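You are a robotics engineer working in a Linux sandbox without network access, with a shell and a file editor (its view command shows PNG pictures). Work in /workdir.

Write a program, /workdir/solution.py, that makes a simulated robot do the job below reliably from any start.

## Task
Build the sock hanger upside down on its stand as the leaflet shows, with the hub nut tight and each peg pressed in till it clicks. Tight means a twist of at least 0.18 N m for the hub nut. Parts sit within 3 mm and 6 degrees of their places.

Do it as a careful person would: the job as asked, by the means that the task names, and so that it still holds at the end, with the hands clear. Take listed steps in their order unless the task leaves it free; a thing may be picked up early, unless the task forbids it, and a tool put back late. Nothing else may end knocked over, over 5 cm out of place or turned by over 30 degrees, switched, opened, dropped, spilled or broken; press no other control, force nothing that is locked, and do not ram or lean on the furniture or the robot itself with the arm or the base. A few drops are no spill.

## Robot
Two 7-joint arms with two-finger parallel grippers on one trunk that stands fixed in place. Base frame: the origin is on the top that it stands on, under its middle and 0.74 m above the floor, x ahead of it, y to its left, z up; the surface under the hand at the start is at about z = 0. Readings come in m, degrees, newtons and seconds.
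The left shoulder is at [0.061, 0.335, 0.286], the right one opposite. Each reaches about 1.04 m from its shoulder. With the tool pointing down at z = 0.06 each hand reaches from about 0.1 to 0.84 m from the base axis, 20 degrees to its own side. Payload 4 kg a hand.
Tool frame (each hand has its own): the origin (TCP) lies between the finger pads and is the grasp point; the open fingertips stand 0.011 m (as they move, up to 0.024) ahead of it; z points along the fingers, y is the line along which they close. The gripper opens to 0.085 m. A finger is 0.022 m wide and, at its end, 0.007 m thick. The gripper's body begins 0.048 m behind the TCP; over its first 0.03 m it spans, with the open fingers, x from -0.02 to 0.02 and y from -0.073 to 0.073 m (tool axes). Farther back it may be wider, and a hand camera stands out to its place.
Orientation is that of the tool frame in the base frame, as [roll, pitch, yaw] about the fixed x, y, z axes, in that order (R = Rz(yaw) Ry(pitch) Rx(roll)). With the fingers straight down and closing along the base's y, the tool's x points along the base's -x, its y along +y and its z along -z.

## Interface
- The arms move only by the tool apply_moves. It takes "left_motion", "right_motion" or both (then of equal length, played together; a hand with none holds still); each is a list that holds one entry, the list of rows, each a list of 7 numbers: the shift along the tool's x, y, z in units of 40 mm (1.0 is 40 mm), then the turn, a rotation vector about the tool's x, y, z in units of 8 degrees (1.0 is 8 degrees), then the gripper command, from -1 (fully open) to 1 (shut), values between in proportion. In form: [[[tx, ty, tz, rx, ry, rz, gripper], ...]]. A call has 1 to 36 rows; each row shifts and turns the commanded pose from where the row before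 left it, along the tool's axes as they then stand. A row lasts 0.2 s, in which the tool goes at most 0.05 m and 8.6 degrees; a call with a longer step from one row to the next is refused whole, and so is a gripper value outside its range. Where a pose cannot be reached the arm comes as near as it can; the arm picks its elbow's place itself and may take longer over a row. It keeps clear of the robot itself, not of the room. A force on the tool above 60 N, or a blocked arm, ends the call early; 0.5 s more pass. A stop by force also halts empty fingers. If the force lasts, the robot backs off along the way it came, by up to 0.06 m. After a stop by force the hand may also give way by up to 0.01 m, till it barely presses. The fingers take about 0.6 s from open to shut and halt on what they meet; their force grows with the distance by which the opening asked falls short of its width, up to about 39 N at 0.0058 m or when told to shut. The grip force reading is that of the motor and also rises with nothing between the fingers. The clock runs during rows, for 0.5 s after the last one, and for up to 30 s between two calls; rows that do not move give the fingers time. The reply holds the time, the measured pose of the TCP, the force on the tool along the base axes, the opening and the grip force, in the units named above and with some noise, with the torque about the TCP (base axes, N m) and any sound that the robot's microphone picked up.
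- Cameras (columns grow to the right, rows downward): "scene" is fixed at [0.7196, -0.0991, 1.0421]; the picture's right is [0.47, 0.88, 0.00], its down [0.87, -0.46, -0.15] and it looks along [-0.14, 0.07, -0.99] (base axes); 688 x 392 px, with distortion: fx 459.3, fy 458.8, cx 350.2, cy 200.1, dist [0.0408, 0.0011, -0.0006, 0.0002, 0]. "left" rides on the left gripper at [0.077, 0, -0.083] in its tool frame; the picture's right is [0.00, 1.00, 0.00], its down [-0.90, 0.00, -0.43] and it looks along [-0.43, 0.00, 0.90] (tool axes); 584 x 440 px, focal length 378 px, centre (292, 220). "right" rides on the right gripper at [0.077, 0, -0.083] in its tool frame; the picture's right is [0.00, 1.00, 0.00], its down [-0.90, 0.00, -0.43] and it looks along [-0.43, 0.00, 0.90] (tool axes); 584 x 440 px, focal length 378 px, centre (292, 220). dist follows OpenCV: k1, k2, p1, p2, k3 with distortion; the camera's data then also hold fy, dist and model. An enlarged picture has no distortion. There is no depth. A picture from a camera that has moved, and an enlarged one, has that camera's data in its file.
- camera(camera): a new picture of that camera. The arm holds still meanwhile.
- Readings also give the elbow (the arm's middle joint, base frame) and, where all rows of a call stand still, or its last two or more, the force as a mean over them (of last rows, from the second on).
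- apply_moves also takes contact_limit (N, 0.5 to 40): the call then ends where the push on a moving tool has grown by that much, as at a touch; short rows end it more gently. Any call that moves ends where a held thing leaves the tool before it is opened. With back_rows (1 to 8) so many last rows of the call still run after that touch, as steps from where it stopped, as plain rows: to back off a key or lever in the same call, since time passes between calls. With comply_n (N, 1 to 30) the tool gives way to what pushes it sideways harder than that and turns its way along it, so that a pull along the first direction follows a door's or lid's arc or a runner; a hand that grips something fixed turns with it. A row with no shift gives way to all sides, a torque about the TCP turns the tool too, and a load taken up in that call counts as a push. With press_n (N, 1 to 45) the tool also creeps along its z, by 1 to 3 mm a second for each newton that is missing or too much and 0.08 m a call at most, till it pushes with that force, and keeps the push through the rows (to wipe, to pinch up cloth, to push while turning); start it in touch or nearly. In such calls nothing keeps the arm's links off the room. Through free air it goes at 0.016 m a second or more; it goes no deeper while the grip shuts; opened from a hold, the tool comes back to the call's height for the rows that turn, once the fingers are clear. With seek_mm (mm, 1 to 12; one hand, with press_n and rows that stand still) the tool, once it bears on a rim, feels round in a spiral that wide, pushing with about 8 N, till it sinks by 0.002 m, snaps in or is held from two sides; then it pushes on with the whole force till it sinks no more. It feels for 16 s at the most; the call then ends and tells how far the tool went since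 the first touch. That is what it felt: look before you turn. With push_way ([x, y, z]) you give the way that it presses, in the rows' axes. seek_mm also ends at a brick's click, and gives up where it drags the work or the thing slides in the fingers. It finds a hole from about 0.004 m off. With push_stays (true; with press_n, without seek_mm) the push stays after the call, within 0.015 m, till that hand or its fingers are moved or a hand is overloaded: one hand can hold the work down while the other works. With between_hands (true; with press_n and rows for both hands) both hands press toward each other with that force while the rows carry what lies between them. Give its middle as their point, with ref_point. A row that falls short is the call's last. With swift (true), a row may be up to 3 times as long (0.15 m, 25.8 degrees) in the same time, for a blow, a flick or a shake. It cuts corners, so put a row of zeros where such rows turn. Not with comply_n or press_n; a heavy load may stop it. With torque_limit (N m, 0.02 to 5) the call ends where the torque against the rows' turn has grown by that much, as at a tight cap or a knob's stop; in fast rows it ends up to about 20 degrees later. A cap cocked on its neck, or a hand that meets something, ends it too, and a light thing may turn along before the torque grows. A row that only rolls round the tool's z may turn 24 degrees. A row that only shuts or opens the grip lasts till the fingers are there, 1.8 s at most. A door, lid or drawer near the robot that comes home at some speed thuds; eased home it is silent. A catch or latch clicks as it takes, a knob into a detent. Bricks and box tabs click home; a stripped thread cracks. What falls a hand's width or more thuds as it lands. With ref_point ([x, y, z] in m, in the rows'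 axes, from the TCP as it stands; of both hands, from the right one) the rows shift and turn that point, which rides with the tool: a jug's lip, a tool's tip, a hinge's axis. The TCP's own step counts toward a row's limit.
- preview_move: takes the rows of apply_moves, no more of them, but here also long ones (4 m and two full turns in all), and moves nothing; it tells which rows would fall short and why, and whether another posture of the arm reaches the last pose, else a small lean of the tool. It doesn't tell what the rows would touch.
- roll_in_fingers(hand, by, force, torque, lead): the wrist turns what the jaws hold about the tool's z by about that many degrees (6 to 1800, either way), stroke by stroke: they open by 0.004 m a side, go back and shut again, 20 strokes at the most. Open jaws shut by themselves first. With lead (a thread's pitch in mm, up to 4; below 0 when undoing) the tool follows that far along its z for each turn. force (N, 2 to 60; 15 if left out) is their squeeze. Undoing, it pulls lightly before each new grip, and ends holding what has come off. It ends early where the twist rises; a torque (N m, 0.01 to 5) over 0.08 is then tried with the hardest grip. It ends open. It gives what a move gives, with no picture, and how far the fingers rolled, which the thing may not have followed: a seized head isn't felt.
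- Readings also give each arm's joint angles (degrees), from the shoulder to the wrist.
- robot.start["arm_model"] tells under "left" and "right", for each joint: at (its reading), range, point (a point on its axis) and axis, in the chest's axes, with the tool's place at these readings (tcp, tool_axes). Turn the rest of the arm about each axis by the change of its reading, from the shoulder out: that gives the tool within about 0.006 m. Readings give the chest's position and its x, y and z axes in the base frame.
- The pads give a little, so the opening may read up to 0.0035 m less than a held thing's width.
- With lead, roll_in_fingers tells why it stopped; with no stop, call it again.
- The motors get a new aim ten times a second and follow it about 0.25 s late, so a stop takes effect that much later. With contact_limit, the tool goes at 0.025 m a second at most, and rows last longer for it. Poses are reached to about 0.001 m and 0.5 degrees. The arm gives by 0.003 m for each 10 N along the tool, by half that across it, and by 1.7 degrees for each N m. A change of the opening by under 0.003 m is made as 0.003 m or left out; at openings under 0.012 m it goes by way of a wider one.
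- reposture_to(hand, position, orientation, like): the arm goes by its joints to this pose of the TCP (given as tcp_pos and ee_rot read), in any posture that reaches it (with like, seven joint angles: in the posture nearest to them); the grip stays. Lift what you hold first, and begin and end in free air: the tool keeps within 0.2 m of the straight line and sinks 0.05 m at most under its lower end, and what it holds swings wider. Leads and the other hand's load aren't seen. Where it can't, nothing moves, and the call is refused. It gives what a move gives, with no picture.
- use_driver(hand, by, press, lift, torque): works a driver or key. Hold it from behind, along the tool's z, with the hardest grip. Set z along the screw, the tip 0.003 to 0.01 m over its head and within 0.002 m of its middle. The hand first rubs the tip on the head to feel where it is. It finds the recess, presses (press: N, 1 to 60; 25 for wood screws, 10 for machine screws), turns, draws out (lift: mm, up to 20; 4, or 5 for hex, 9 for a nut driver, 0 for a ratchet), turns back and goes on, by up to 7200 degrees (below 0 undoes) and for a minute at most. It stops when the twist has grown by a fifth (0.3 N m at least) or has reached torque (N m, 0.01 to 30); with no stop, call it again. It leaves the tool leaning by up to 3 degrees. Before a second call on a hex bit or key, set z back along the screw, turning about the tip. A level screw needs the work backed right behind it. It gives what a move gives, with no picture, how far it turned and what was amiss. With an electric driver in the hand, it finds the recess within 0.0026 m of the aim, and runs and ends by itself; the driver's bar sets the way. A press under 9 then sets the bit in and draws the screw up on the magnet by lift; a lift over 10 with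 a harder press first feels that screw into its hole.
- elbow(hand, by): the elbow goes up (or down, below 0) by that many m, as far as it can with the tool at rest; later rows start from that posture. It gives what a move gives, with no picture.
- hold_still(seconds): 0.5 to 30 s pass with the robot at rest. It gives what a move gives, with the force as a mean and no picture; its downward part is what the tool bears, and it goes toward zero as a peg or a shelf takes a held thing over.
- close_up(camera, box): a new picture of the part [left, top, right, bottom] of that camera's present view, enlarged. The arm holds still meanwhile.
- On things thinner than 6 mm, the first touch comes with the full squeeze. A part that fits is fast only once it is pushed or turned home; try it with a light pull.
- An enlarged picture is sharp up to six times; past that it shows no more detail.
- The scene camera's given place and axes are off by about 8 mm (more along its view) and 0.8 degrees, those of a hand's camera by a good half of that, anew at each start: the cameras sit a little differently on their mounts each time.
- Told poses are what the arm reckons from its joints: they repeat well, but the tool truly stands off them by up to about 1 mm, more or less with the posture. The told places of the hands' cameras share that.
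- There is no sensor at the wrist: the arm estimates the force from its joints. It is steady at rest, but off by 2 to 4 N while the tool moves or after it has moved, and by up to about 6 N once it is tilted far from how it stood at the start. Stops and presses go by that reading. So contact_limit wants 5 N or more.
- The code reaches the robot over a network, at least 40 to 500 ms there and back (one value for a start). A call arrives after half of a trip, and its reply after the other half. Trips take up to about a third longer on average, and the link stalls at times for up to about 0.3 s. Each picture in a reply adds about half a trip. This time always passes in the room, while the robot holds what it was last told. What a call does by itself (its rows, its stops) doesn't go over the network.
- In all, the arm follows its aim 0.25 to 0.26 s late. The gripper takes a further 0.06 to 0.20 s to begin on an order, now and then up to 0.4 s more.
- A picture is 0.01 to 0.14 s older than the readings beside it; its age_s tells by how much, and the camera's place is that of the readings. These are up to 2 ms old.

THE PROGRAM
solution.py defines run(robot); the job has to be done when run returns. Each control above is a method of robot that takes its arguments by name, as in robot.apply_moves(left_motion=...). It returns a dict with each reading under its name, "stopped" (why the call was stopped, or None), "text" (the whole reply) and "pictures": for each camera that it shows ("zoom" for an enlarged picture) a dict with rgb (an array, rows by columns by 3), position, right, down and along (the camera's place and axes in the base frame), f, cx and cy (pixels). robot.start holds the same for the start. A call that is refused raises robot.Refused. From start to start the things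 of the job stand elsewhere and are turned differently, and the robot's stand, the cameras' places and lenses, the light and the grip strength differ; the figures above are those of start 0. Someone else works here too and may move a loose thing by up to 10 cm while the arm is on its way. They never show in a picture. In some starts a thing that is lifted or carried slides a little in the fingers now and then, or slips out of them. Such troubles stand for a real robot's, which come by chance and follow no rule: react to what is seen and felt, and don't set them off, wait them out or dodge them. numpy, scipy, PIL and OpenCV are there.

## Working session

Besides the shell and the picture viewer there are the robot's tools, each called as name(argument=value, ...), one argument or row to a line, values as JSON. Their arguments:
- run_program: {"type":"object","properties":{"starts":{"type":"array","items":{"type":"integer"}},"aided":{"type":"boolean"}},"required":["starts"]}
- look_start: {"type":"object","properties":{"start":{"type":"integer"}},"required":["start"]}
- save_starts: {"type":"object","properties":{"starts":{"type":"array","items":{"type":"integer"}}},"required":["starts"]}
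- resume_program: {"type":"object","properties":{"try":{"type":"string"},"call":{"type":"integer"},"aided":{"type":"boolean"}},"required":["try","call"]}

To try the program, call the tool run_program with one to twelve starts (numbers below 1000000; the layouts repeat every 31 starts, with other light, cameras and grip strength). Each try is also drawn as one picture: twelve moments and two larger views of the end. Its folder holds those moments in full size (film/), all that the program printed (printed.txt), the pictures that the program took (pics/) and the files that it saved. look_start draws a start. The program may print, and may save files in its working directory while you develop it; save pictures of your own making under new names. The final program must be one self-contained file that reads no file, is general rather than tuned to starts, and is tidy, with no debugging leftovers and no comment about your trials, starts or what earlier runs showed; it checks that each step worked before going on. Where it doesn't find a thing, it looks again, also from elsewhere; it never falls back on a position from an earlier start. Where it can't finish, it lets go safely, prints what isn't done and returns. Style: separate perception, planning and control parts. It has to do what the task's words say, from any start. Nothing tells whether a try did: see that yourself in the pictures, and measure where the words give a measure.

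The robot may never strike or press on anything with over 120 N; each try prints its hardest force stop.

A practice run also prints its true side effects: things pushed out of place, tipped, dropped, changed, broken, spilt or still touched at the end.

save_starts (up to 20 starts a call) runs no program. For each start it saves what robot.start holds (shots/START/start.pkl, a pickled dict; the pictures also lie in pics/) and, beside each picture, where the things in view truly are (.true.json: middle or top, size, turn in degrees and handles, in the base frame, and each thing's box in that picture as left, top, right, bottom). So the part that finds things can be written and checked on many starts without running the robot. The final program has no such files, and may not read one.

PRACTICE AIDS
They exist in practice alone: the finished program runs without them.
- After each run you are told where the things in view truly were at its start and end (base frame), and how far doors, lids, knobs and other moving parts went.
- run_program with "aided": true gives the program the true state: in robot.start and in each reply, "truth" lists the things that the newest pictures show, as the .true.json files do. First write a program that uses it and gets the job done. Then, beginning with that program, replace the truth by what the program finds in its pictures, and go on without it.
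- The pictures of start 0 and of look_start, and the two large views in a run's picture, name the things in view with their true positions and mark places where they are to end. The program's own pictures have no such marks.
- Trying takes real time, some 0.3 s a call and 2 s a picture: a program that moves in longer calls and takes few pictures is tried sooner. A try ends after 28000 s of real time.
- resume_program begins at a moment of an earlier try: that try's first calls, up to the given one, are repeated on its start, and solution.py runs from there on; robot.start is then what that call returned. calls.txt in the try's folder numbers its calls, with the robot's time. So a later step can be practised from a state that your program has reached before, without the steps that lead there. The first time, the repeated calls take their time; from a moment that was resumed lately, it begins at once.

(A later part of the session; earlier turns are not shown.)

```bash
cd /workdir; cat src/d_planning.py
```

```text
# =============================================================================
# Planning
# =============================================================================

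STANDOFF = 28 * MM
RELEASE, RECEIVE = 14 * MM, 18 * MM
HIGH = 0.36


@dataclass
class Bench:
    """What is known of the table: where things stand, what lies loose and what is fitted."""

    board: np.ndarray
    leaflet: np.ndarray
    hub: np.ndarray
    loose: list = field(default_factory=list)
    fitted: dict = field(default_factory=dict)

    def ground(self):
        return GROUND.at(self.board)

    def screens(self):
        """What stands up from the table and may hide a part."""
        return [STAND.at(self.board), EASEL.at(self.leaflet)]

    def fixed(self):
        return Solid.union([self.ground(), TRUNK] + self.screens() + self.fitted_solids())

    def obstacles(self, but=None):
        return Solid.union([self.fixed()] + [part.solid() for part in self.loose if part is not but])

    def seat(self, kind, index):
        if kind in PEG_HOLES:
            return peg_seat(self.fitted[ARM, index].pose, kind)
        return seat_on(self.hub, kind, index)

    def hanger_yaw(self):
        """How far the hub is turned from its stand, counterclockwise."""
        return wrap(yaw_of(self.hub[:3, 0]) - yaw_of((self.board @ HUB_ON_BOARD)[:3, 0]), 90)

    def hub_slack(self):
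        """How far the hub can still turn the way that the nut is tightened."""
        return self.hanger_yaw() + HUB_PLAY

    def lacking(self, kind):
        return kind.count - sum(part.kind is kind for part in self.fitted.values())

    def fitted_solids(self, but=()):
        return [part.solid() for part in self.fitted.values() if part.kind not in but and part not in but]

    def move_board(self, change):
        self.board = change @ self.board
        for part in self.loose:
            part.pose = change @ part.pose

    def move_hanger(self, change):
        self.hub = change @ self.hub
        for part in self.fitted.values():
            part.pose = change @ part.pose

    def move_arms(self, places):
        """Takes the fastened arms, by their numbers, to the given places; the rest of the hanger follows."""
        changes = [inverse(self.hub) @ place @ inverse(self.fitted[ARM, index].pose) @ self.hub
                   for index, place in places.items()]
        self.move_hanger(self.hub @ twist(np.mean([untwist(change) for change in changes], axis=0)) @ inverse(self.hub))
        for index, place in places.items():
            change = place @ inverse(self.fitted[ARM, index].pose)
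            for kind in (ARM, *PEG_HOLES):
                if (kind, index) in self.fitted:
                    self.fitted[kind, index].pose = change @ self.fitted[kind, index].pose

    def note(self, view, found):
        """Takes the parts found in a view in place of those that it should have shown."""
        screens = self.screens() + self.fitted_solids()

        def in_full_view(part):
            points = apply(part.level_frame(), np.outer((-0.4, 0, 0.4), (part.kind.footprint[0], 0, 0)))
            return view.shows(points, screens).all() and angle_between(view.eye - points[1], UP) < 45

        kept = [part for part in self.loose if not in_full_view(part)]
        new = [part for part in found if in_full_view(part) or not any(
            old.kind is part.kind and spacing_on_plan(old.pose, part.pose) < 40 * MM for old in kept)]
        self.loose = [part for part in kept + new if self.lacking(part.kind)]


class Reach:
    """Where one arm can bring its tool with the elbow up, and how its last joint then stands."""

    def __init__(self, start, side):
        model, chest = start["arm_model"][side], pose(start["chest position"], np.transpose(start["chest axes"]))
        self.zeros, self.points = np.array(model["at"]), apply(chest, model["point"])
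        self.axes = unit(model["axis"]) @ chest[:3, :3].T
        self.tool_zero = chest @ pose(model["tcp"], np.transpose(model["tool_axes"]))
        self.shoulder = self.points[1]
        links = np.diff([*self.points[[1, 3, 5]], self.tool_zero[:3, 3]], axis=0)
        self.upper, self.fore, self.hand = np.linalg.norm(links, axis=1)
        wrist_axis, roll_axis = self.axes[5:] @ self.tool_zero[:3, :3]
        self.roll_sense = np.sign(roll_axis[2])
        self.roll_zero = self.zeros[6] + self.roll_sense * yaw_of(wrist_axis)

    def tool_at(self, joints):
        """The tool's pose at the given joint angles."""
        moved = SAME
        for point, axis, by in zip(self.points, self.axes, joints - self.zeros):
            moved = moved @ twist([*point, *axis * by]) @ pose(-point)
        return moved @ self.tool_zero

    def joints_at(self, tool):
        """Places of the elbow and the wrist."""
        wrist = tool[:3, 3] - self.hand * tool[:3, 2]
        span, way = np.linalg.norm(wrist - self.shoulder), unit(wrist - self.shoulder)
        along = (span ** 2 + self.upper ** 2 - self.fore ** 2) / (2 * span)
        rise = np.sqrt(max(self.upper ** 2 - along ** 2, 0.0))
        return self.shoulder + along * way + rise * unit(UP - way * way[2]), wrist

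    def strain(self, tool):
        """0 for an easy pose, up to 1 at the limit of the arm or where the wrist would flip over."""
        elbow, wrist = self.joints_at(tool)
        span = np.linalg.norm(wrist - self.shoulder) / (self.upper + self.fore)
        bend = angle_between(wrist - elbow, tool[:3, 2])
        wring = angle_between(np.cross(elbow - self.shoulder, wrist - elbow), np.cross(wrist - elbow, tool[:3, 2]))
        return float(ramp(np.array([span, span, bend, bend, wring]),
                          np.array([0.86, 0.48, 95, 35, 95]), np.array([0.98, 0.37, 115, 12, 125])).max())

    def roll(self, tool):
        elbow, wrist = self.joints_at(tool)
        return wrap(self.roll_zero - self.roll_sense * yaw_of(np.cross(wrist - elbow, tool[:3, 2]) @ tool[:3, :3]))

    def effort(self, tool, roll_now):
        """A cost for going to a pose: its strain, the way to roll and a last joint near its limit."""
        strain, roll = self.strain(tool), self.roll(tool)
        return np.inf if strain >= 1 else 2 * strain + abs(roll - roll_now) / 180 + 1.5 * ramp(abs(roll), 140, 175)

    def extra_roll(self, start, goal, roll_now):
        """A whole turn, if the last joint cannot take the short way round from start to goal; else 0."""
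        rolls = [self.roll(tool) for tool in [start] + glide(start, goal)]
        roll = roll_now + wrap(np.diff(rolls)).sum()
        return -360 * self.roll_sense * round((roll - rolls[-1]) / 360) * (abs(roll) > 168)


def glide(start, goal, extra_roll=0.0, step=48 * MM, most_turn=8.4):
    """Poses, one for each row, on the straight way from start to goal."""
    swing = unit(np.cross(start[:3, 2], goal[:3, 2])) * angle_between(start[:3, 2], goal[:3, 2])
    roll = yaw_of(goal[:3, 0] @ (twist([0, 0, 0, *swing]) @ start)[:3, :3]) + extra_roll
    count = int(np.ceil(max(distance(start, goal) / step, np.hypot(np.linalg.norm(swing), roll) / most_turn, 1)))
    return [pose(start[:3, 3] + share * (goal - start)[:3, 3],
                 (twist([0, 0, 0, *swing * share]) @ start @ turn("z", roll * share))[:3, :3])
            for share in np.arange(1, count + 1) / count]


def at_height(tool, height):
    return shift(z=max(height - tool[2, 3], 0.0)) @ tool


def plan_route(start, goal, body, obstacles, reach, roll_now):
    """Poses from start to goal that keep the body (given in the tool's frame) off the obstacles.

    The way is straight if it can be; else it backs out, crosses at some height and comes in again.
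    """
    def clearance(tool):
        return obstacles.near(tool[:3, 3], 0.4).gap(body.at(tool))

    at_start, at_goal = clearance(start), clearance(goal)

    def shortfall(tool):
        wanted = min(18 * MM, at_start + 0.15 * distance(tool, start), at_goal + 0.15 * distance(tool, goal))
        return max(wanted - 1.5 * MM - clearance(tool), 5 * MM * (reach.strain(tool) >= 1), 0.0)

    options, extra_roll = [], reach.extra_roll(start, goal, roll_now)
    for out, back, height in itertools.product((0, 0.05, 0.11), (0, 0.05, 0.11), (-1, 0, 0.16, 0.2, 0.25, 0.31, HIGH)):
        first, last = start @ shift(z=-out), goal @ shift(z=-back)
        height = height if height < 0 else max(height, first[2, 3], last[2, 3])
        corners = [start, first, at_height(first, height), at_height(last, height), last, goal]
        options.append([leg for leg in zip(corners, corners[1:], (0, 0, extra_roll, 0, 0))
                        if leg[2] or not np.allclose(leg[0], leg[1], atol=1e-5)])
    best, least = [], np.inf
    for legs in sorted(options, key=lambda legs: sum(distance(a, b) + 0.03 for a, b, _ in legs)):
        worst = 0.0
        for tool in (tool for leg in legs for tool in glide(*leg, step=24 * MM)):
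            worst = max(worst, shortfall(tool))
            if worst >= least:
                break
        if worst < least:
            best, least = legs, worst
        if least == 0:
            break
    return [tool for leg in best for tool in glide(*leg) + [leg[1]]] or [goal]


def plan_look(spot, yaws, reach, roll_now, bench, rise=0.12):
    """A tool pose from which the hand camera sees a spot, or None. The first yaws are preferred."""
    obstacles = bench.obstacles()
    screens = Solid.union(bench.screens() + bench.fitted_solids())
    around = spot + np.array([(0, 0, 0)] + [0.025 * heading(yaw) for yaw in range(0, 360, 60)])
    toward_shoulder = unit((reach.shoulder - spot) * [1, 1, 0])
    options = []
    for (rank, yaw), higher, lean in itertools.product(enumerate(yaws), (0, 0.04, 0.08, 0.13), (0, 20)):
        way = unit(-UP - np.tan(np.radians(lean)) * toward_shoulder)
        tool = frame(spot - way * (rise + higher), way, heading(yaw))
        hidden = screens.hides(around, (tool @ CAMERA_ON_TOOL)[:3, 3]).mean()
        options.append((reach.effort(tool, roll_now) + 0.7 * (rank // 2) + 15 * higher + lean / 15 + 4 * hidden, tool))
    return next((tool for cost, tool in sorted(options, key=lambda option: option[0])
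                 if cost < np.inf and obstacles.gap(gripper(FULL_OPENING).at(tool)) > 15 * MM), None)


# ----- Grasps -----

@dataclass
class Grasp:
    tool: np.ndarray
    opening: float
    load: Load
    difficulty: float


def grip_sites(part):
    """Where the jaws may be laid on a part: a frame (z into it, y across it), the width, a cost."""
    place = part.pose
    if part.kind is NUT:
        site, width = (tool_down((0, 0, 9 * MM), 0), NUT.width) if place[2, 2] > 0 else (shift(z=2 * MM), 58 * MM)
        return [(place @ site @ turn("z", yaw), width, 0.0) for yaw in range(0, 180, 30)]
    length, usual_top, other_top = (0, 2, 1) if part.kind is ARM else (2, 0, 1)
    top = usual_top if abs(place[2, usual_top]) > abs(place[2, other_top]) else other_top
    middle = frame(place[:3, 3], -np.sign(place[2, top]) * place[:3, top], place[:3, length])
    if part.kind is ARM:
        width = ARM.width if top == usual_top else 12 * MM
        return [(middle @ shift(x=x * MM, z=-1 * MM), width, abs(x) / 30)
                for x in (0, 12, -12, 26, -26, 40, -40, 54, -54)]
    width = part.kind.width if top == usual_top else PEG_WEDGE
    across = [(middle @ shift(x=x * MM), width, abs(x - 7) / 15) for x in (7, 3, 10, -4, -12, -20, -28)]
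    lengthwise = [(middle @ turn("z", 90) @ shift(x=x * MM), 2 * PEG_HALF_LENGTH, 5 + abs(x) / 6)
                  for x in (0, 4, -4, 7, -7)]
    by_the_collar = (middle @ shift(x=27 * MM), 16.5 * MM, 3.0)
    return across + lengthwise + [by_the_collar]


def is_ready(load):
    """Whether a part is held so that it can be fitted."""
    most_shift, most_tilt = load.kind.leeway
    offsets = [load.in_hand @ grip for grip in load.kind.grips]
    return any(np.hypot(*offset[:2, 3]) <= most_shift and abs(offset[2, 3]) <= most_shift + 3 * MM
               and angle_between(offset[:3, 2], UP) <= most_tilt and abs(offset[1, 2]) < 0.12 and offset[0, 0] > 0.8
               for offset in offsets)


def taking_poses(load):
    """Poses, in the holding tool's frame, from which the other hand can take the load ready to be fitted."""
    holder = Solid.union([gripper(load.width), gripper(load.width + RELEASE)])
    taker = Solid.union([gripper(load.kind.width), gripper(load.kind.width + RECEIVE)])
    options = []
    for tool in (load.in_hand @ grip for grip in load.kind.grips):
        if (angle_between(tool[:3, 2], UP) > 50 and all(angle(tool, option) > 1 for option in options)
                and holder.gap(taker.at(tool)) > 0.5 * MM):
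            options.append(tool)
    return options


def detour_cost(load):
    """What a hold costs in further handling."""
    if is_ready(load):
        return 0.0
    if taking_poses(load):
        return 0.0 if load.kind in PEG_HOLES else 6.0
    return 9.0


def shallowness(width, depth, lean):
    """A cost for fingertips that pass a part's middle by only depth (mm). A peg's sloping faces need a deep hold."""
    if width == PEG_WEDGE:
        return 0.3 * (4.5 - depth + width / MM / 2 * np.sin(np.radians(abs(lean)))) ** 2
    return (4.5 - depth) ** 2 / 12


def grasp_stances(part, reach, roll_now, failed):
    """Ways to set the fingertips on a part as (cost, tool, part in the tool's frame, width, lean), the best first.

    The tool may pitch about its closing line, and lean across a narrow part. A peg then rolls
    into line with the pads; an arm does not.
    """
    stances = []
    for (site, width, cost), flip, pitch, lean in itertools.product(
            grip_sites(part), (0, 180), (0, 14, -14, 28, -28), (0, 10, -10, 19, -19)):
        if lean and width > ARM.width:
            continue
        tilted = turn("y", pitch) @ shift(z=-fingertip(width))
        stance, as_held = (site @ turn("z", flip) @ turn("x", by) @ tilted for by in (lean, lean * (part.kind is ARM)))
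        cost += abs(pitch) / 14 + abs(lean) / 6 + angle_between(stance[:3, 2], -UP) / 30
        cost += 3 * sum(distance(stance, tool) < 9 * MM and angle(stance, tool) < 8 for tool in failed)
        stances.append((cost + reach.effort(stance, roll_now), stance, inverse(as_held) @ part.pose, width, lean))
    return sorted(stances, key=lambda option: option[0])


def plan_grasp(part, obstacles, reach, roll_now, most_cost, failed=(), for_fitting=True):
    """The best grasp of a loose part that leaves the fingers some room, or None."""
    obstacles = obstacles.near(part.pose[:3, 3], 0.25)
    with_part = Solid.union([obstacles, part.solid()])
    best = None
    for cost, stance, in_hand, width, lean in grasp_stances(part, reach, roll_now, failed):
        if cost >= most_cost:
            break
        if obstacles.gap(gripper(width + 4 * MM).at(shift(z=4 * MM) @ stance @ shift(z=-1.5 * MM))) < 1.2 * MM:
            continue
        detour = detour_cost(Load(part.kind, shift(z=-4 * MM) @ in_hand, width)) if for_fitting else 0.0
        for depth, slack in itertools.product((4.5, 2.5, 0.5, -1.5), (14, 9, 6, 4)):
            total = cost + detour + shallowness(width, depth, lean)
            if total + (5 - min(slack / 2, 5)) ** 2 / 2 >= most_cost:
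                continue
            tool, opening = stance @ shift(z=depth * MM), width + slack * MM
            jaws = gripper(opening)
            room = min(with_part.gap(jaws.at(shift(z=4 * MM) @ tool)) / MM, 5.0)
            total += (5 - room) ** 2 / 2
            if (room >= 1.2 and total < most_cost and obstacles.gap(gripper(width).at(tool)) > 0.5 * MM
                    and all(with_part.gap(jaws.at(tool @ shift(z=-back * MM))) > 0.5 * MM for back in (0, 15, 35, 60))):
                load = Load(part.kind, shift(z=-depth * MM) @ in_hand, width)
                best, most_cost = Grasp(tool, opening, load, total - detour), total
    return best


def beyond_board(point, board):
    """How far a point lies outside the board's outline; below 0 inside."""
    return float((np.abs(apply(inverse(board), point))[:2] - SLAB.max(axis=0)[:2]).max())


def clearing_pulls(part, bench):
    """Level shifts that the fixed things allow a part, those that leave it freest first."""
    middle, solid = part.pose[:3, 3], part.solid()
    fixed, obstacles = bench.fixed().near(middle, 0.25), bench.obstacles(but=part).near(middle, 0.25)
    sides = obstacles.some(obstacles.corners[..., 2].max(axis=1) > solid.corners[..., 2].min() + 5 * MM)
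    snug = min(fixed.gap(solid.at(shift(z=3 * MM))), 0.0) - 0.5 * MM
    pulls = []
    for yaw, length in itertools.product(range(0, 360, 15), (14, 30, 50, 75, 100)):
        pull = bench.board[:3, :3] @ heading(yaw) * length * MM
        outside = beyond_board(middle + pull, bench.board)
        if (outside < max(22 * MM, beyond_board(middle, bench.board)) and all(
                fixed.gap(solid.at(pose(pull * share + 3 * MM * UP))) > snug for share in (0.15, 0.3, 0.5, 0.75, 1))):
            freedom = min(sides.gap(solid.at(pose(pull))), 50 * MM) / MM
            pulls.append((length / 8 - freedom + 25 * ramp(outside, -25 * MM, 10 * MM), pull))
    return [pull for _, pull in sorted(pulls, key=lambda option: option[0])]


def finger_rests(part, board, reach, roll_now):
    """Yields tool poses in which the shut fingers rest on top of a part, the easiest first."""
    level, solid, fingers = part.level_frame(), part.solid(), gripper(0).some(slice(2))
    options = []
    for side, lean, roll in itertools.product(range(0, 360, 45), (0, 15, 30, 45), range(0, 360, 45)):
        tool = flat_pose(level[:3, 3] + 30 * MM * UP, yaw_of(board[:3, 0]) + side) @ turn("y", lean)
        tool = tool @ tool_down((0, 0, fingertip(0)), roll)
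        cost = reach.effort(tool, roll_now) + lean / 10
        if cost < np.inf and (lean or not side):
            lowest_edge = -np.sign(tool[2, :2].round(3)) * (11 * MM, 7 * MM)
            options += [(cost + 6 * abs(along) + 2 * (1 - share),
                         pose(level[:3, 0] * along * part.kind.footprint[0]) @ tool @ shift(*-share * lowest_edge))
                        for along in (0, 0.17, -0.17, 0.33, -0.33) for share in ((1, 0, -0.6) if lean else (1,))]
    for _, tool in sorted(options, key=lambda option: option[0]):
        for _ in range(4):
            tool = shift(z=-solid.gap(fingers.at(tool))) @ tool
        if solid.gap(fingers.at(shift(z=-3 * MM) @ tool)) < -2 * MM:
            yield tool


def plan_drag(part, bench, reach, roll_now):
    """Where to set the shut fingers on a hemmed-in part, and the shift that draws it clear; or None."""
    fixed = bench.fixed().near(part.pose[:3, 3], 0.35)

    def is_clear(*tools):
        return all(fixed.gap(gripper(0).at(tool)) > 2.5 * MM for tool in tools)

    tools = list(itertools.islice((tool for tool in finger_rests(part, bench.board, reach, roll_now)
                                   if is_clear(tool, shift(z=5 * MM) @ tool, tool @ shift(z=-STANDOFF))), 40))
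    return next(((tool, pull) for pull in clearing_pulls(part, bench)[:24] for tool in tools
                 if is_clear(*(pose(pull * share) @ tool for share in (1, 0.6, 0.3, 0.1)))), None)


def plan_put_aside(load, here, bench, reach, roll_now, next_reaches):
    """A tool pose that lays the load on a free spot of the board, where one of next_reaches gets it; or None."""
    obstacles = Solid.union([bench.obstacles(), HANGER.at(bench.board @ HUB_ON_BOARD)])
    sides = obstacles.some(obstacles.corners[..., 2].max(axis=1) > bench.board[2, 3] + BOARD_TOP + 4 * MM)
    hold = min((turn("x", over) @ lie @ inverse(load.in_hand) for over in (0, 180) for lie in load.kind.lies),
               key=lambda tool: round(tool[2, 2], 3))
    if angle_between(hold[:3, 2], -UP) > 45:
        # A part that is held end on is set down aslant, so that it comes to lie flat.
        holds = [tool_down((0, 0, 0), 0) @ turn("y", by) @ shift(*-load.in_hand[:3, 3]) for by in (-45, 45)]
        hold = min(holds, key=lambda tool: np.ptp(load.kind.solid.at(tool @ load.in_hand).corners[..., 2])
                   - 0.005 * tool[2, 0])
    solid = load.kind.solid.at(hold @ load.in_hand)
    rise = BOARD_TOP - solid.corners[..., 2].min()
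    grid = itertools.product(np.arange(-0.3, 0.31, 0.02), np.arange(-0.12, 0.121, 0.02), [rise])
    spots = apply(bench.board, list(grid))
    options = []
    for spot in spots[sides.ranges(spots).min(axis=0) > 18 * MM]:
        next_strain = min(other.strain(tool_down(spot, 0)) for other in next_reaches)
        spot_cost = (2 * next_strain + 20 * (next_strain > 0.9) + 20 * spacing_on_plan(pose(spot), here)
                     + 4 * ramp(beyond_board(spot, bench.board), -75 * MM, -25 * MM) ** 2)
        for place in (flat_pose(spot, yaw) for yaw in range(0, 360, 45)):
            effort = reach.effort(place @ hold, roll_now)
            if effort < np.inf:
                crowding = ramp(sides.near(spot, 0.12).gap(solid.at(place)), 50 * MM, 0)
                options.append((spot_cost + effort + 8 * crowding, place @ hold))
    jaws = gripper(min(load.width + RELEASE, FULL_OPENING))
    return next((tool for _, tool in sorted(options, key=lambda option: option[0])
                 if all(sides.gap(jaws.at(tool @ shift(z=-back))) > 6 * MM for back in (0, 0.03, 0.06))), None)


def plan_handover(load, giver, taker, giver_roll, taker_roll, here, bench):
    """The giver's tool pose and the taker's relative to it, low over the board; or None.

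    The two tools form a V, each on the side of its own shoulder.
    """
    obstacles = bench.obstacles()
    giving = Solid.union([gripper(load.width + RELEASE), load.kind.solid.at(load.in_hand)])
    taking = gripper(load.kind.width + RECEIVE)
    options = []
    for other in taking_poses(load):
        vee = frame(load.in_hand[:3, 3], unit(UP + other[:3, 2] + [1e-3, 0, 0]), UP - other[:3, 2])
        for along, height, swing in itertools.product(
                (-0.22, -0.11, 0, 0.11, 0.22), (0.1, 0.15, 0.2, 0.25), (0, 25, -25)):
            place = tool_down(apply(bench.board, (along, 0, height)), yaw_of(taker.shoulder - giver.shoulder) + swing)
            tool = place @ inverse(vee)
            cost = giver.effort(tool, giver_roll) + taker.effort(tool @ other, taker_roll)
            options.append((cost + 8 * height + 4 * spacing_on_plan(place, here) + abs(swing) / 40, tool, other))
    return next(((tool, other) for cost, tool, other in sorted(options, key=lambda option: option[0])
                 if cost < np.inf and all(obstacles.gap(body.at(place @ shift(z=-back))) > 20 * MM for back in (0, 0.07)
                                          for body, place in ((giving, tool), (taking, tool @ other)))), None)
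```

```bash
cd /workdir; cat src/e_control.py
```

```text
# =============================================================================
# Control
# =============================================================================

class Mishap(Exception):
    """A step went wrong in a way that another attempt may mend."""


class Lost(Mishap):
    """The hanger may no longer be where it was thought to be."""


class UpsideDown(Exception):
    """A peg sinks home without a click: its arm, whose faces look alike, lies the wrong way up."""

    def __init__(self, index):
        super().__init__(f"arm {index + 1} lies upside down")
        self.index = index


class Unfinished(Exception):
    """The job cannot be finished."""


class Link:
    """The robot's controls and its newest readings."""

    def __init__(self, robot):
        self.robot, self.readings, self.sounds = robot, dict(robot.start), ""

    def call(self, control, **arguments):
        try:
            reply = getattr(self.robot, control)(**arguments)
        except self.robot.Refused as refusal:
            raise Mishap(f"{control} was refused: {refusal}") from refusal
        self.readings.update(reply)
        self.sounds += str(reply.get("heard") or "")
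        return reply

    def heard_click(self):
        """Whether something has clicked home since this was last asked."""
        sounds, self.sounds = self.sounds, ""
        return "snap" in sounds or "click" in sounds


class Hand:
    """One arm with its gripper and camera. aim is the pose that it was last told to take."""

    ROW_SHIFT, ROW_TURN, MOST_ROWS = 40 * MM, 8.0, 36
    GIVE = 0.55 * MM  # for each newton
    REST_POSTURE = (0, 12, 0, 82, 0, 86, 0)

    def __init__(self, link, side):
        self.link, self.side = link, side
        self.reach = Reach(link.robot.start, side)
        self.lens = View(link.robot.start["pictures"][side])
        self.correction = SAME
        self.aim, self.opening, self.load = self.tool, self.gap, None

    def reading(self, name):
        return self.link.readings[f"{self.side}_{name}"]

    @property
    def tool(self):
        axes = Rotation.from_euler("xyz", self.reading("ee_rot"), degrees=True).as_matrix()
        return pose(self.reading("tcp_pos"), axes)

    @property
    def gap(self):
        return min(self.reading("finger_gap"), FULL_OPENING)

    @property
    def joints(self):
        return self.reading("joint angles")

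    @property
    def roll(self):
        return self.joints[6]

    def easiest(self, tools):
        """Of several tool poses, the one that this arm takes most easily."""
        return min(tools, key=lambda tool: self.reach.effort(tool, self.roll))

    def held(self):
        return Part(self.load.kind, self.tool @ self.load.in_hand)

    def body(self):
        """The gripper and its load, in the tool's frame."""
        if self.load:
            return Solid.union([gripper(self.load.width), self.load.kind.solid.at(self.load.in_hand)])
        return Solid.union([gripper(self.gap), gripper(self.opening)])

    # ----- Pictures -----

    def view(self):
        return View(self.link.call("camera", camera=self.side)["pictures"][self.side], self.correction, self.gap)

    def zoom(self, points, margin=12 * MM):
        """An enlarged picture that holds the points."""
        local = apply(inverse(self.tool @ CAMERA_ON_TOOL @ self.correction), np.reshape(points, (-1, 3)))
        pixels, size = self.lens.pixels(local), np.array(self.lens.tones.shape[1::-1])
        spans = np.ptp(pixels, axis=0) + 2 * margin * self.lens.focal / max(local[:, 2].min(), 0.05)
        half = size / 2 * np.clip((spans / size).max(), 1 / 5, 1)
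        middle = np.clip((pixels.min(axis=0) + pixels.max(axis=0)) / 2, half, size - half)
        frame_box = [int(value) for value in (*(middle - half), *(middle + half))]
        picture = self.link.call("close_up", camera=self.side, box=frame_box)["pictures"]["zoom"]
        return View(picture, self.correction, self.gap)

    # ----- Motion -----

    def play(self, poses, **options):
        """Runs the tool through the poses, one row each. Returns why it stopped early, or None."""
        scale = [self.ROW_SHIFT] * 3 + [self.ROW_TURN] * 3
        rows = [[*(untwist(inverse(before) @ after) / scale).tolist(), float(1 - 2 * self.opening / FULL_OPENING)]
                for before, after in zip([self.aim] + poses, poses)]
        for first in range(0, len(rows), self.MOST_ROWS):
            last = min(first + self.MOST_ROWS, len(rows))
            stopped = self.link.call("apply_moves", **{f"{self.side}_motion": [rows[first:last]]}, **options)["stopped"]
            self.aim = self.tool if stopped else poses[last - 1]
            if self.load and self.gap < 3 * MM:
                raise Mishap(f"the {self.load.kind.name} slipped out of the {self.side} hand")
            if stopped:
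                return stopped
        return None

    def is_at(self, goal, most_shift=2.5 * MM, most_turn=1.5):
        return distance(self.tool, goal) < most_shift and angle(self.tool, goal) < most_turn

    def slide(self, goal, exact=False):
        """A short straight move through free air. A hand that meets something goes back."""
        start = self.aim
        for _ in range(3 if exact else 2):
            self.play(glide(self.aim, goal) + [goal])
            if self.is_at(goal, 0.6 * MM, 0.8) if exact else self.is_at(goal):
                return
            if not self.is_at(goal, 1.5 * MM) and np.linalg.norm(self.reading("ft_force")) > 10:
                self.play(glide(self.aim, start) + [start])
                raise Lost(f"the {self.side} hand was held up")
            self.aim = self.tool
        if not self.is_at(goal, 5 * MM, 3):
            raise Mishap(f"the {self.side} hand cannot get to its place")

    def travel(self, goal, obstacles, opening=None):
        """A move on a planned route. An arm with a flipped shoulder or wrist, or one that falls short, unwinds."""
        if opening is not None:
            if abs(opening - self.gap) > 3 * MM and obstacles.gap(gripper(opening).at(self.aim)) < 4 * MM:
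                self.slide(self.aim @ shift(z=-50 * MM))
            self.opening = opening
        for attempt in range(4):
            if attempt == 2 or self.joints[1] < -10 or self.joints[5] < 0:
                self.unwind(obstacles)
            self.play(plan_route(self.aim, goal, self.body(), obstacles, self.reach, self.roll))
            if self.is_at(goal):
                return
            self.aim = self.tool
        raise Mishap(f"the {self.side} hand cannot get to its place")

    def unwind(self, obstacles):
        """Rises, eases the wrist's joints toward their usual angles, then takes the usual posture."""
        reach = self.reach
        off_the_stop = -60 * np.sign(self.roll) * reach.roll_sense * (abs(self.roll) > 150)
        top = at_height(self.aim, HIGH) @ turn("z", off_the_stop)
        self.play(plan_route(self.aim, top, self.body(), obstacles, reach, 0.0))
        for _ in range(16):
            way = np.subtract(self.REST_POSTURE, self.joints) * (0, 0, 0, 0, 1, 1, 1)
            if np.abs(way).max() < 45:
                break
            self.aim = self.tool
            step = inverse(reach.tool_at(self.joints)) @ reach.tool_at(self.joints + way.clip(-25, 25))
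            self.play(glide(self.aim, pose(top[:3, 3], (self.aim @ step)[:3, :3])))
        rest = reach.tool_at(self.REST_POSTURE)
        with suppress(Mishap):
            self.link.call("reposture_to", hand=self.side, position=rest[:3, 3].tolist(), like=list(self.REST_POSTURE),
                           orientation=Rotation.from_matrix(rest[:3, :3]).as_euler("xyz", degrees=True).tolist())
        self.aim = self.tool

    def feel(self, goal, near_enough=2 * MM):
        """Goes toward goal until it touches something. Returns how far it stayed short."""
        way = unit(goal[:3, 3] - self.aim[:3, 3])
        for limit in (6, 7):
            stopped = self.play(glide(self.aim, goal) + [goal], contact_limit=limit)
            short = float((goal - self.tool)[:3, 3] @ way)
            if not stopped or short < near_enough:
                break
        return short

    def press(self, force, way):
        """Pushes along a direction, then eases off. Returns whether something was heard to click home."""
        unloaded = np.array(self.reading("ft_force"))
        self.play([self.aim] * 8, press_n=force, push_way=(way @ self.aim[:3, :3]).tolist())
        for _ in range(3):
            push = float((unloaded - self.reading("ft_force")) @ way)
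            if push < 3:
                break
            self.aim = self.tool
            self.play(glide(self.aim, pose(-way * push * self.GIVE) @ self.aim))
        self.aim = self.tool
        return self.link.heard_click()

    def wipe(self, pull, force):
        """Bears down on what it touches and draws it along."""
        rows = [self.aim] * 7 + glide(self.aim, pose(pull) @ self.aim, step=5 * MM)
        self.play(rows, press_n=force, push_way=(-UP @ self.aim[:3, :3]).tolist())
        self.aim = self.tool

    def turn_against(self, degrees, torque):
        """Turns about the tool's axis until the twist has grown by torque. Returns whether it did."""
        return bool(self.play(glide(self.aim, self.aim @ turn("z", degrees), most_turn=2), torque_limit=torque))

    # ----- Fingers -----

    def screw(self, degrees, torque):
        """Rolls the nut along its thread, stroke by stroke. Returns why it stopped early, or an empty text."""
        reply = self.link.call("roll_in_fingers", hand=self.side, by=degrees, torque=torque,
                               lead=float(np.copysign(THREAD_PITCH_MM, degrees)))
        self.aim, self.opening = self.tool, self.gap
        return reply["stopped"] or ""

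    def set_opening(self, opening):
        self.opening = float(np.clip(opening, 0, FULL_OPENING))
        self.play([self.aim])

    def shut_on(self, width):
        """Shuts the jaws. Returns whether something of about that width is between them."""
        self.set_opening(0)
        return abs(self.gap - width) < 3.5 * MM + 0.1 * width

    def release(self):
        self.load = None
        self.set_opening(self.gap + RELEASE)
```

```bash
cd /workdir; sed -n 1,450p src/f_job.py
```

```text
# =============================================================================
# The job
# =============================================================================

PARKING = (0.45, 0.42, 0.33)
UNSEEN = Solid([box(-2000, 2000, -2000, 2000, -50, 275)])
NUT_TORQUE = 0.4
PEG_FORCES = (36, 44)
ARM_PROBES_MM = ((0, 0), (0, 1), (0, -1), (1.2, 0), (-1.2, 0))
PEG_PROBES_MM = ((0, 0), (-1.5, 0), (1.5, 0), (0, 1.4), (0, -1.4), (3, 0), (-3, 0))
HOVER = {ARM: 30 * MM, NUT: 85 * MM, YELLOW_PEG: 32 * MM, RED_PEG: 32 * MM}
# Where to look for a part: places on the board, and the yaws that the tool may have there.
BAYS = [(*50 * MM * heading(yaw)[:2], [yaw]) for yaw in range(0, 360, 90)]
OPEN_GROUND = [(x, y, range(0, 360, 45)) for x in (0, -0.24, -0.4, 0.24, 0.4) for y in (-0.13, 0.13)]
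SURE = 0.5
"""The least share of its edges that a part must show to count as found."""


class Job:
    def __init__(self, robot):
        self.link = Link(robot)
        self.hands = [Hand(self.link, side) for side in ("left", "right")]
        self.bench, self.boards = None, {}
        self.failed_grasps, self.setbacks = [], deque(maxlen=7)
        self.next_hands = self.hands
        self.first_arms, self.doubts = [], [0.0] * ARM.count
        self.nut_tight, self.unclicked, self.pegs_upright = False, set(), False

    def build(self):
        self.persist(self.find_the_bench)
        for hand in self.hands:
            self.persist(self.calibrate, hand)
        self.persist(self.clear_the_stand, attempts=14)
        for _ in range(5):
            try:
                return self.assemble()
            except UpsideDown as finding:
                print(f"Undoing the nut: {finding}.")
                self.persist(self.take_nut_off)
                self.persist(self.turn_arm_over, finding.index)
        raise Unfinished("the pegs do not click into one of the arms")

    def assemble(self):
        """The steps of the leaflet. The arms that may have tumbled over get their pegs first."""
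        self.persist(self.turn_hub_to_its_stop)
        for _ in range(5):
            self.fit_all(ARM, range(ARM.count))
            if self.persist(self.check_the_arms):
                break
        if self.bench.lacking(ARM):
            raise Unfinished("the arms do not stay on their pins")
        self.fit_all(NUT, [0])
        self.persist(self.tighten_nut)
        self.persist(self.straighten)
        self.persist(self.clear_the_stand, attempts=14)
        for _ in range(3):
            for kind in PEG_HOLES:
                self.fit_all(kind, sorted(range(kind.count), key=lambda index: -self.doubts[index]))
            self.pegs_upright = self.persist(self.check_the_pegs, attempts=3)
            if self.pegs_upright:
                break

    def persist(self, step, *arguments, attempts=8):
        """Runs a step, and after a mishap runs it again with empty hands."""
        last = None
        for _ in range(attempts):
            try:
                self.empty_hands()
                if isinstance(last, Lost):
                    self.take_stock()
                return step(*arguments)
            except Mishap as mishap:
                last = mishap
                print(f"Trying again: {mishap}.")
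        raise Unfinished(str(last))

    def left_to_do(self):
        counts = {kind: self.bench.lacking(kind) if self.bench else kind.count for kind in KINDS}
        return ([f"fit {count} x {kind.name}" for kind, count in counts.items() if count]
                + ["tighten the hub nut"] * (not self.nut_tight)
                + [f"press {kind.name} {index + 1} in till it clicks" for kind, index in self.unclicked]
                + ["see that all pegs stand upright"] * (not self.pegs_upright))

    # ----- The two hands -----

    def partner(self, hand):
        return self.hands[hand is self.hands[0]]

    def obstacles(self):
        return self.bench.obstacles() if self.bench else UNSEEN

    def parking_pose(self, hand):
        place = np.multiply(PARKING, (1, np.sign(hand.reach.shoulder[1]), 1))
        return hand.easiest(tool_down(place, yaw) for yaw in range(0, 360, 10))

    def park(self, hand):
        goal = self.parking_pose(hand)
        if distance(hand.aim, goal) > 0.01:
            other = self.partner(hand)
            hand.travel(goal, Solid.union([self.obstacles(), other.body().at(other.tool)]))

    def hand_for(self, spot):
        """The hand that works most easily over a spot, with the other one out of its way."""
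        hand = min(self.hands, key=lambda hand: np.linalg.norm(hand.reach.shoulder - spot)
                   + 0.3 * np.linalg.norm(hand.aim[:3, 3] - spot))
        self.park(self.partner(hand))
        return hand

    def empty_hands(self):
        for hand in self.hands:
            if hand.load and hand.gap < 3 * MM:
                below = flat_pose([*hand.held().pose[:2, 3], 19 * MM], 0)
                self.bench.loose.append(Part(hand.load.kind, below @ hand.load.kind.lies[0], 0.6))
                hand.release()
        for hand in self.hands:
            if hand.load:
                self.park(self.partner(hand))
                self.put_aside(hand)

    def set_down(self, hand):
        """Lowers a load that is over the board onto whatever is below it and lets go of it there."""
        if hand.load and beyond_board(hand.aim[:3, 3], self.bench.board) < 0:
            hand.feel(shift(z=-hand.aim[2, 3]) @ hand.aim)
            hand.release()
            hand.slide(hand.aim @ shift(z=-STANDOFF))

    def let_go(self):
        """Lays down whatever is held and takes both hands away."""
        self.next_hands = self.hands
        steps = [(self.empty_hands,)] * 2 + list(itertools.product((self.set_down, self.park), self.hands))
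        for step, *arguments in steps:
            try:
                step(*arguments)
            except Mishap as mishap:
                print(f"While letting go: {mishap}.")

    # ----- Finding things -----

    def scene_view(self):
        for hand in self.hands:
            self.park(hand)
        return View(self.link.call("camera", camera="scene")["pictures"]["scene"])

    def find_the_bench(self):
        view = self.scene_view()
        board, score = find_board(view)
        for hand in self.hands:
            if score < SURE:
                hand.travel(tool_down((0.5, 0.4 * hand.reach.shoulder[1], 0.45), 180), UNSEEN)
                view = hand.view()
                board, score = find_board(view)
        if score < SURE:
            raise Mishap("the work board was not found")
        leaflet, _ = find_leaflet(view, board)
        level = flat_pose([*board[:2, 3], 0], yaw_of(board[:3, 0]))
        self.bench = Bench(level, level @ inverse(board) @ leaflet, level @ HUB_ON_BOARD)
        self.note_scene(view, board)
        self.first_arms = [part.pose for part in self.bench.loose
                           if part.kind is ARM and beyond_board(part.pose[:3, 3], level) < 0]

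    def note_scene(self, view, board_as_seen):
        view.pose = self.bench.board @ inverse(board_as_seen) @ view.pose
        self.note(view)

    def note(self, view):
        bench = self.bench
        bench.note(view, find_parts(view, bench.board, [EASEL.at(bench.leaflet)], bench.fitted.values()))

    def calibrate(self, hand):
        """Looks at the stand from four sides, to learn where it is and how the hand's camera sits."""
        bench = self.bench
        self.park(self.partner(hand))
        over = bench.hub[:3, 3] + 0.125 * UP
        middle = min(range(0, 360, 10), key=lambda yaw: abs(hand.reach.roll(tool_down(over, yaw))))
        tools = sorted((tool_down(over, middle + side) for side in (-90, 0, 90)),
                       key=lambda tool: abs(hand.reach.roll(tool) - 90 * np.sign(hand.roll)))
        way = unit(-UP + 0.5 * unit((over - hand.reach.shoulder) * [1, 1, 0]))
        views = []
        for tool in tools + [frame(bench.hub[:3, 3] - 0.135 * way, way, tools[-1][:3, 0])]:
            hand.travel(tool, bench.obstacles(), FULL_OPENING)
            views.append(hand.view())
        correction, board, hub, score = calibrate(views, bench.board)
        if score < SURE:
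            raise Mishap(f"the {hand.side} camera did not find the stand")
        change = board @ inverse(bench.board)
        bench.move_board(change)
        bench.leaflet, bench.hub = change @ bench.leaflet, hub
        hand.correction, self.boards[hand] = correction, board

    def take_stock(self):
        """Finds the board and the hanger again, in case they have been pushed."""
        bench = self.bench
        hand, view = self.view_of_hanger(0.2)
        rough = search_pose(view, BOARD, self.boards[hand], 30 * MM, 2 * MM, (0, -2, 2), bench.fitted_solids())
        board, score = fit_pose([view], BOARD, rough, (2, 2, 0.5, 0, 0, 1), NEAR, bench.fitted_solids())
        if score > SURE:
            change = board @ inverse(self.boards[hand])
            bench.move_board(change)
            self.boards = {who: change @ place for who, place in self.boards.items()}
        quarters = wrap(yaw_of(bench.hub[:3, 0]) - yaw_of((bench.board @ HUB_ON_BOARD)[:3, 0])) - bench.hanger_yaw()
        shape, but = (CROSS, [ARM]) if (NUT, 0) in bench.fitted else (HUB, [])
        hub = search_pose(view, shape, bench.board @ HUB_ON_BOARD @ turn("z", quarters), 4 * MM, 1 * MM,
                          range(-6, 7), bench.fitted_solids(but))
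        bench.move_hanger(hub @ inverse(bench.hub))

    def look_at(self, hand, spot, yaws=range(0, 360, 45), rise=0.12):
        bench = self.bench
        tool = plan_look(spot, yaws, hand.reach, hand.roll, bench, rise)
        if tool is None:
            raise Mishap(f"the {hand.side} hand finds no place to look from")
        hand.travel(tool, bench.obstacles(), FULL_OPENING)
        view = hand.view()
        board, score = fit_pose([view], BOARD, self.boards[hand], (1, 1, 0.5, 0, 0, 0.2), FINE, bench.fitted_solids())
        bench.board = board if score > SURE else self.boards[hand]
        self.note(view)
        return view

    def look_over(self, x, y, yaws, rise):
        """Looks at a place on the board, if the hand nearest to it can."""
        bench = self.bench
        spot, yaws = apply(bench.board, (x, y, BOARD_TOP)), np.add(yaws, yaw_of(bench.board[:3, 0]))
        hand = self.hand_for(spot)
        if plan_look(spot, yaws, hand.reach, hand.roll, bench, rise) is not None:
            self.look_at(hand, spot, yaws, rise)

    def search(self, kind):
        """Looks for a missing part with the scene camera, then close by with the hands' cameras."""
        bench = self.bench
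        for rise in (0.16, 0.22, 0.12):
            self.take_stock()
            view = self.scene_view()
            self.note_scene(view, fit_pose([view], BOARD, bench.board, (15, 15, 12, 0.7, 0.7, 1), FAR)[0])
            for lookout in BAYS + OPEN_GROUND:
                if self.candidates(kind):
                    return
                self.look_over(*lookout, rise)
            self.setbacks.clear()
        if not self.candidates(kind):
            raise Unfinished(f"no loose {kind.name} was found")

    def setbacks_at(self, part, hand=None):
        return sum(kind is part.kind and spacing_on_plan(place, part.pose) < 25 * MM and hand in (None, who)
                   for kind, place, who in self.setbacks)

    def candidates(self, kind):
        """The loose parts of a kind, without those that have been gone for too often in vain."""
        return [part for part in self.bench.loose
                if part.kind is kind and self.setbacks_at(part) < (6 if part.score > 0.7 else 2)]

    def choose(self, parts, wanted_hands):
        """The easiest of the parts to go for, and the hand to do it."""
        def cost(hand, part):
            spot = part.pose[:3, 3]
            way = unit(-UP + 0.4 * unit((spot - hand.reach.shoulder) * [1, 1, 0]))
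            upright, leaning = (hand.reach.strain(frame(spot, z, (1, 0, 0))) for z in (-UP, way))
            return (3 * upright + 30 * (min(upright, leaning) > 0.95) + 4 * (hand not in wanted_hands) - 10 * part.score
                    + 2 * self.setbacks_at(part, hand) + 2 * np.linalg.norm(hand.reach.shoulder - spot))

        hand, part = min(itertools.product(self.hands, parts), key=lambda pair: cost(*pair))
        self.park(self.partner(hand))
        return hand, part

    def home_in(self, hand, part):
        """Looks at a part from close by, following it if it has moved. Returns the view and the place looked at."""
        bench, kind = self.bench, part.kind
        for _ in range(3):
            level = part.level_frame()
            along_first = yaw_of(level[:3, 0]) + np.array([0, 180, 90, 270, 45, 225, 135, 315])
            view = self.look_at(hand, level[:3, 3], range(0, 360, 45) if kind is NUT else along_first)
            near = sorted((other for other in bench.loose if other.kind is kind and other is not part),
                          key=lambda other: spacing_on_plan(other.pose, level))
            if not near or not 45 * MM < spacing_on_plan(near[0].pose, level) < 0.14 or part in bench.loose:
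                break
            part = near[0]
        return view, level

    def inspect(self, hand, part):
        """Locates a part exactly, and with it what lies round it. It may also lie on top of the hanger."""
        bench, kind = self.bench, part.kind
        self.setbacks.append((kind, part.pose, hand))
        view, level = self.home_in(hand, part)
        views = [view, hand.zoom(apply(level, box(-50, 50, -50, 50, 0, 0)), kind.footprint[0] / 5)]
        close = [other for other in bench.loose
                 if spacing_on_plan(other.pose, level) < (other.kind.footprint[0] + kind.footprint[0]) / 2 + 20 * MM]
        bench.loose = [other for other in bench.loose if other not in close]
        found = [other for other in self.settle(views, close) if other.kind is kind]
        if not found and spacing_on_plan(level, bench.hub) < 0.18:
            on_top = find_parts(view, bench.board, [], bench.fitted.values(), STAND_TOP + 16 * MM)
            found = self.settle(views, [other for other in on_top
                                        if other.kind is kind and spacing_on_plan(other.pose, bench.hub) < 0.14])
        if not found:
            raise Mishap(f"the {kind.name} is not where it was seen")
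        return min(found, key=lambda other: spacing_on_plan(other.pose, level))

    def settle(self, views, rough_parts):
        """Locates rough parts exactly and enters those that prove real. Returns them."""
        bench, found = self.bench, []
        screens = [STAND.at(bench.board)] + bench.fitted_solids()
        located = [locate(views, rough, bench.fixed(), screens) for rough in rough_parts]
        for part in sorted(located, key=lambda part: -part.score):
            others = [BOARD.solid.at(bench.board)] + bench.fitted_solids() + [other.solid() for other in found]
            if part.score > SURE and all(other.gap(part.solid()) > -5 * MM for other in others):
                found.append(part)
        bench.loose += found
        return found

    # ----- Handling -----

    def pick(self, hand, part, for_fitting):
        """Grasps a located part and lifts it. One that is hemmed in is drawn clear instead."""
        bench = self.bench
        obstacles = bench.obstacles(but=part)
        grasp = plan_grasp(part, obstacles, hand.reach, hand.roll, 19, self.failed_grasps, for_fitting)
        if grasp is None or (grasp.difficulty > 10 and self.setbacks_at(part) < 3):
            drag = plan_drag(part, bench, hand.reach, hand.roll)
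            if drag:
                self.drag(hand, *drag)
                raise Mishap(f"the {part.kind.name} had to be drawn clear first")
        if grasp is None:
            raise Mishap(f"the {hand.side} hand finds no grasp on the {part.kind.name}")
        tool = self.approach(hand, part, grasp.tool, grasp.opening)
        self.failed_grasps.append(tool)
        short = hand.feel(tool)
        if short > 3.5 * MM or not hand.shut_on(grasp.load.width):
            hand.set_opening(grasp.opening)
            hand.slide(tool @ shift(z=-STANDOFF))
            raise Mishap(f"the fingers missed the {part.kind.name}")
        self.failed_grasps.pop()
        bench.loose.remove(part)
        hand.load = Load(part.kind, shift(z=short) @ grasp.load.in_hand, grasp.load.width)
        hand.slide(hand.aim @ shift(z=-STANDOFF))

    def approach(self, hand, part, tool, opening):
        """Stops short of a tool pose on a part and looks once more. Returns that pose, corrected."""
        hand.travel(tool @ shift(z=-STANDOFF), self.obstacles(), opening)
        view = hand.zoom(part.solid().corners)
        seen, score = fit_pose([view], part.kind.shape, part.pose, (2, 2, 0.3, 0, 0, 2 * (part.kind is not NUT)), FINE,
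                               [STAND.at(self.bench.board)] + self.bench.fitted_solids(), SAME)
        if score < 0.42 or distance(seen, part.pose) > 4 * MM:
            raise Mishap(f"the {part.kind.name} has moved")
        tool, part.pose = seen @ inverse(part.pose) @ tool, seen
        hand.slide(tool @ shift(z=-0.6 * STANDOFF), exact=True)
        return tool

    def drag(self, hand, tool, pull):
        hand.travel(tool @ shift(z=-STANDOFF), self.obstacles(), 0.0)
        hand.slide(shift(z=5 * MM) @ tool, exact=True)
        if 1.5 * MM < hand.feel(shift(z=-9 * MM) @ tool, 12 * MM) < 13 * MM:
            hand.wipe(pull, 9)
        hand.slide(hand.aim @ shift(z=-STANDOFF))

    def put_aside(self, hand):
        """Lays the load on a free spot, from where it can be grasped anew."""
        bench = self.bench
        next_reaches = [other.reach for other in self.next_hands]
        tool = plan_put_aside(hand.load, hand.aim, bench, hand.reach, hand.roll, next_reaches)
        if tool is None:
            raise Mishap(f"there is no room to lay down the {hand.load.kind.name}")
        hand.travel(shift(z=STANDOFF) @ tool, bench.obstacles())
        hand.feel(shift(z=-12 * MM) @ tool, 16 * MM)
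        bench.loose.append(hand.held())
        hand.release()
        hand.slide(hand.aim @ shift(z=-STANDOFF))

    def check_load(self, hand, view):
        load, score = fit_load(view, hand.tool, hand.load)
        if score < 0.45:
            raise Mishap(f"the {load.kind.name} does not sit in the {hand.side} hand as it should")
        hand.load = load

    def hand_over(self, giver, taker):
        bench = self.bench
        plan = plan_handover(giver.load, giver.reach, taker.reach, giver.roll, taker.roll, giver.aim, bench)
        if plan is None:
            raise Mishap(f"the {giver.load.kind.name} needs another grip")
        tool, planned = plan
        giver.travel(tool, bench.obstacles())
        self.check_load(giver, giver.zoom(giver.held().solid().corners))
        kind, options = giver.load.kind, taking_poses(giver.load)
        if not options or angle(min(options, key=lambda option: angle(option, planned)), planned) > 35:
            raise Mishap(f"the {kind.name} has slid too far to be passed over")
        grip = giver.tool @ min(options, key=lambda option: angle(option, planned))
        obstacles = Solid.union([bench.obstacles(), giver.body().at(giver.tool)])
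        taker.travel(grip @ shift(z=-40 * MM), obstacles, kind.width + RECEIVE)
        in_hand, short = inverse(grip) @ giver.held().pose, taker.feel(grip)
        if short > 4 * MM or not taker.shut_on(kind.width):
            taker.set_opening(kind.width + RECEIVE)
            taker.slide(grip @ shift(z=-60 * MM))
            raise Mishap(f"the {taker.side} hand missed the {kind.name}")
        taker.load = Load(kind, shift(z=short) @ in_hand, kind.width)
        giver.release()
        giver.slide(giver.aim @ shift(z=-60 * MM))
        self.park(giver)

    def fetch(self, kind, index):
        """Returns a hand that holds a part of that kind, ready for its seat."""
        seat = self.bench.seat(kind, index)
        strains = {hand: hand.reach.strain(shift(z=HOVER[kind]) @ seat @ kind.grips[0]) for hand in self.hands}
        fitters = [hand for hand in self.hands if strains[hand] <= max(0.8, min(strains.values()))]
        self.next_hands = [self.partner(hand) for hand in fitters] if kind in PEG_HOLES else fitters
        if not self.candidates(kind):
            self.search(kind)
        hand, part = self.choose(self.candidates(kind), self.next_hands)
        part = self.inspect(hand, part)
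        if kind is ARM:
            stray = min((spacing_on_plan(part.pose, place) for place in self.first_arms), default=0.0)
            self.doubts[index] = max(self.doubts[index], stray * (stray > 25 * MM))
        self.pick(hand, part, for_fitting=hand in self.next_hands)
        if is_ready(hand.load) and hand in fitters:
            return hand
        if self.partner(hand) not in fitters:
            raise Mishap(f"the {kind.name} needs another grip")
        self.hand_over(hand, self.partner(hand))
        return self.partner(hand)

    def is_hemmed_in(self, part, most_cost):
        """Whether the finished hanger would leave no easy grasp of a part."""
        obstacles = Solid.union([self.bench.fixed(), HANGER.at(self.bench.board @ HUB_ON_BOARD)])
        return not any(plan_grasp(part, obstacles, hand.reach, 0.0, most_cost) for hand in self.hands)

    def may_be_hemmed_in(self, part):
        ways = (Part(part.kind, part.level_frame() @ turn("z", end) @ part.kind.lies[0]) for end in (0, 180))
        return spacing_on_plan(part.pose, self.bench.hub) < 0.19 and any(self.is_hemmed_in(way, 3.5) for way in ways)

    def clear_the_stand(self):
        """Moves aside the pegs and the nut that lie close to the stand or hidden between its walls."""
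        passed, unseen_bays = [], list(BAYS)
        self.next_hands = self.hands
        while True:
            fresh = [part for kind in (NUT, *PEG_HOLES) for part in self.candidates(kind)
                     if all(spacing_on_plan(part.pose, place) > 12 * MM for place in passed)]
            doubtful = [part for part in fresh if self.may_be_hemmed_in(part)]
            passed += [part.pose for part in fresh if part not in doubtful]
            if doubtful:
                hand, part = self.choose(doubtful, self.hands)
                part = self.inspect(hand, part)
                if self.is_hemmed_in(part, 5.0):
                    self.pick(hand, part, for_fitting=False)
                    self.put_aside(hand)
                    part = self.bench.loose[-1]
                passed.append(part.pose)
            elif unseen_bays:
                self.look_over(*unseen_bays.pop(), 0.16)
            else:
                return

    # ----- Fitting -----
```

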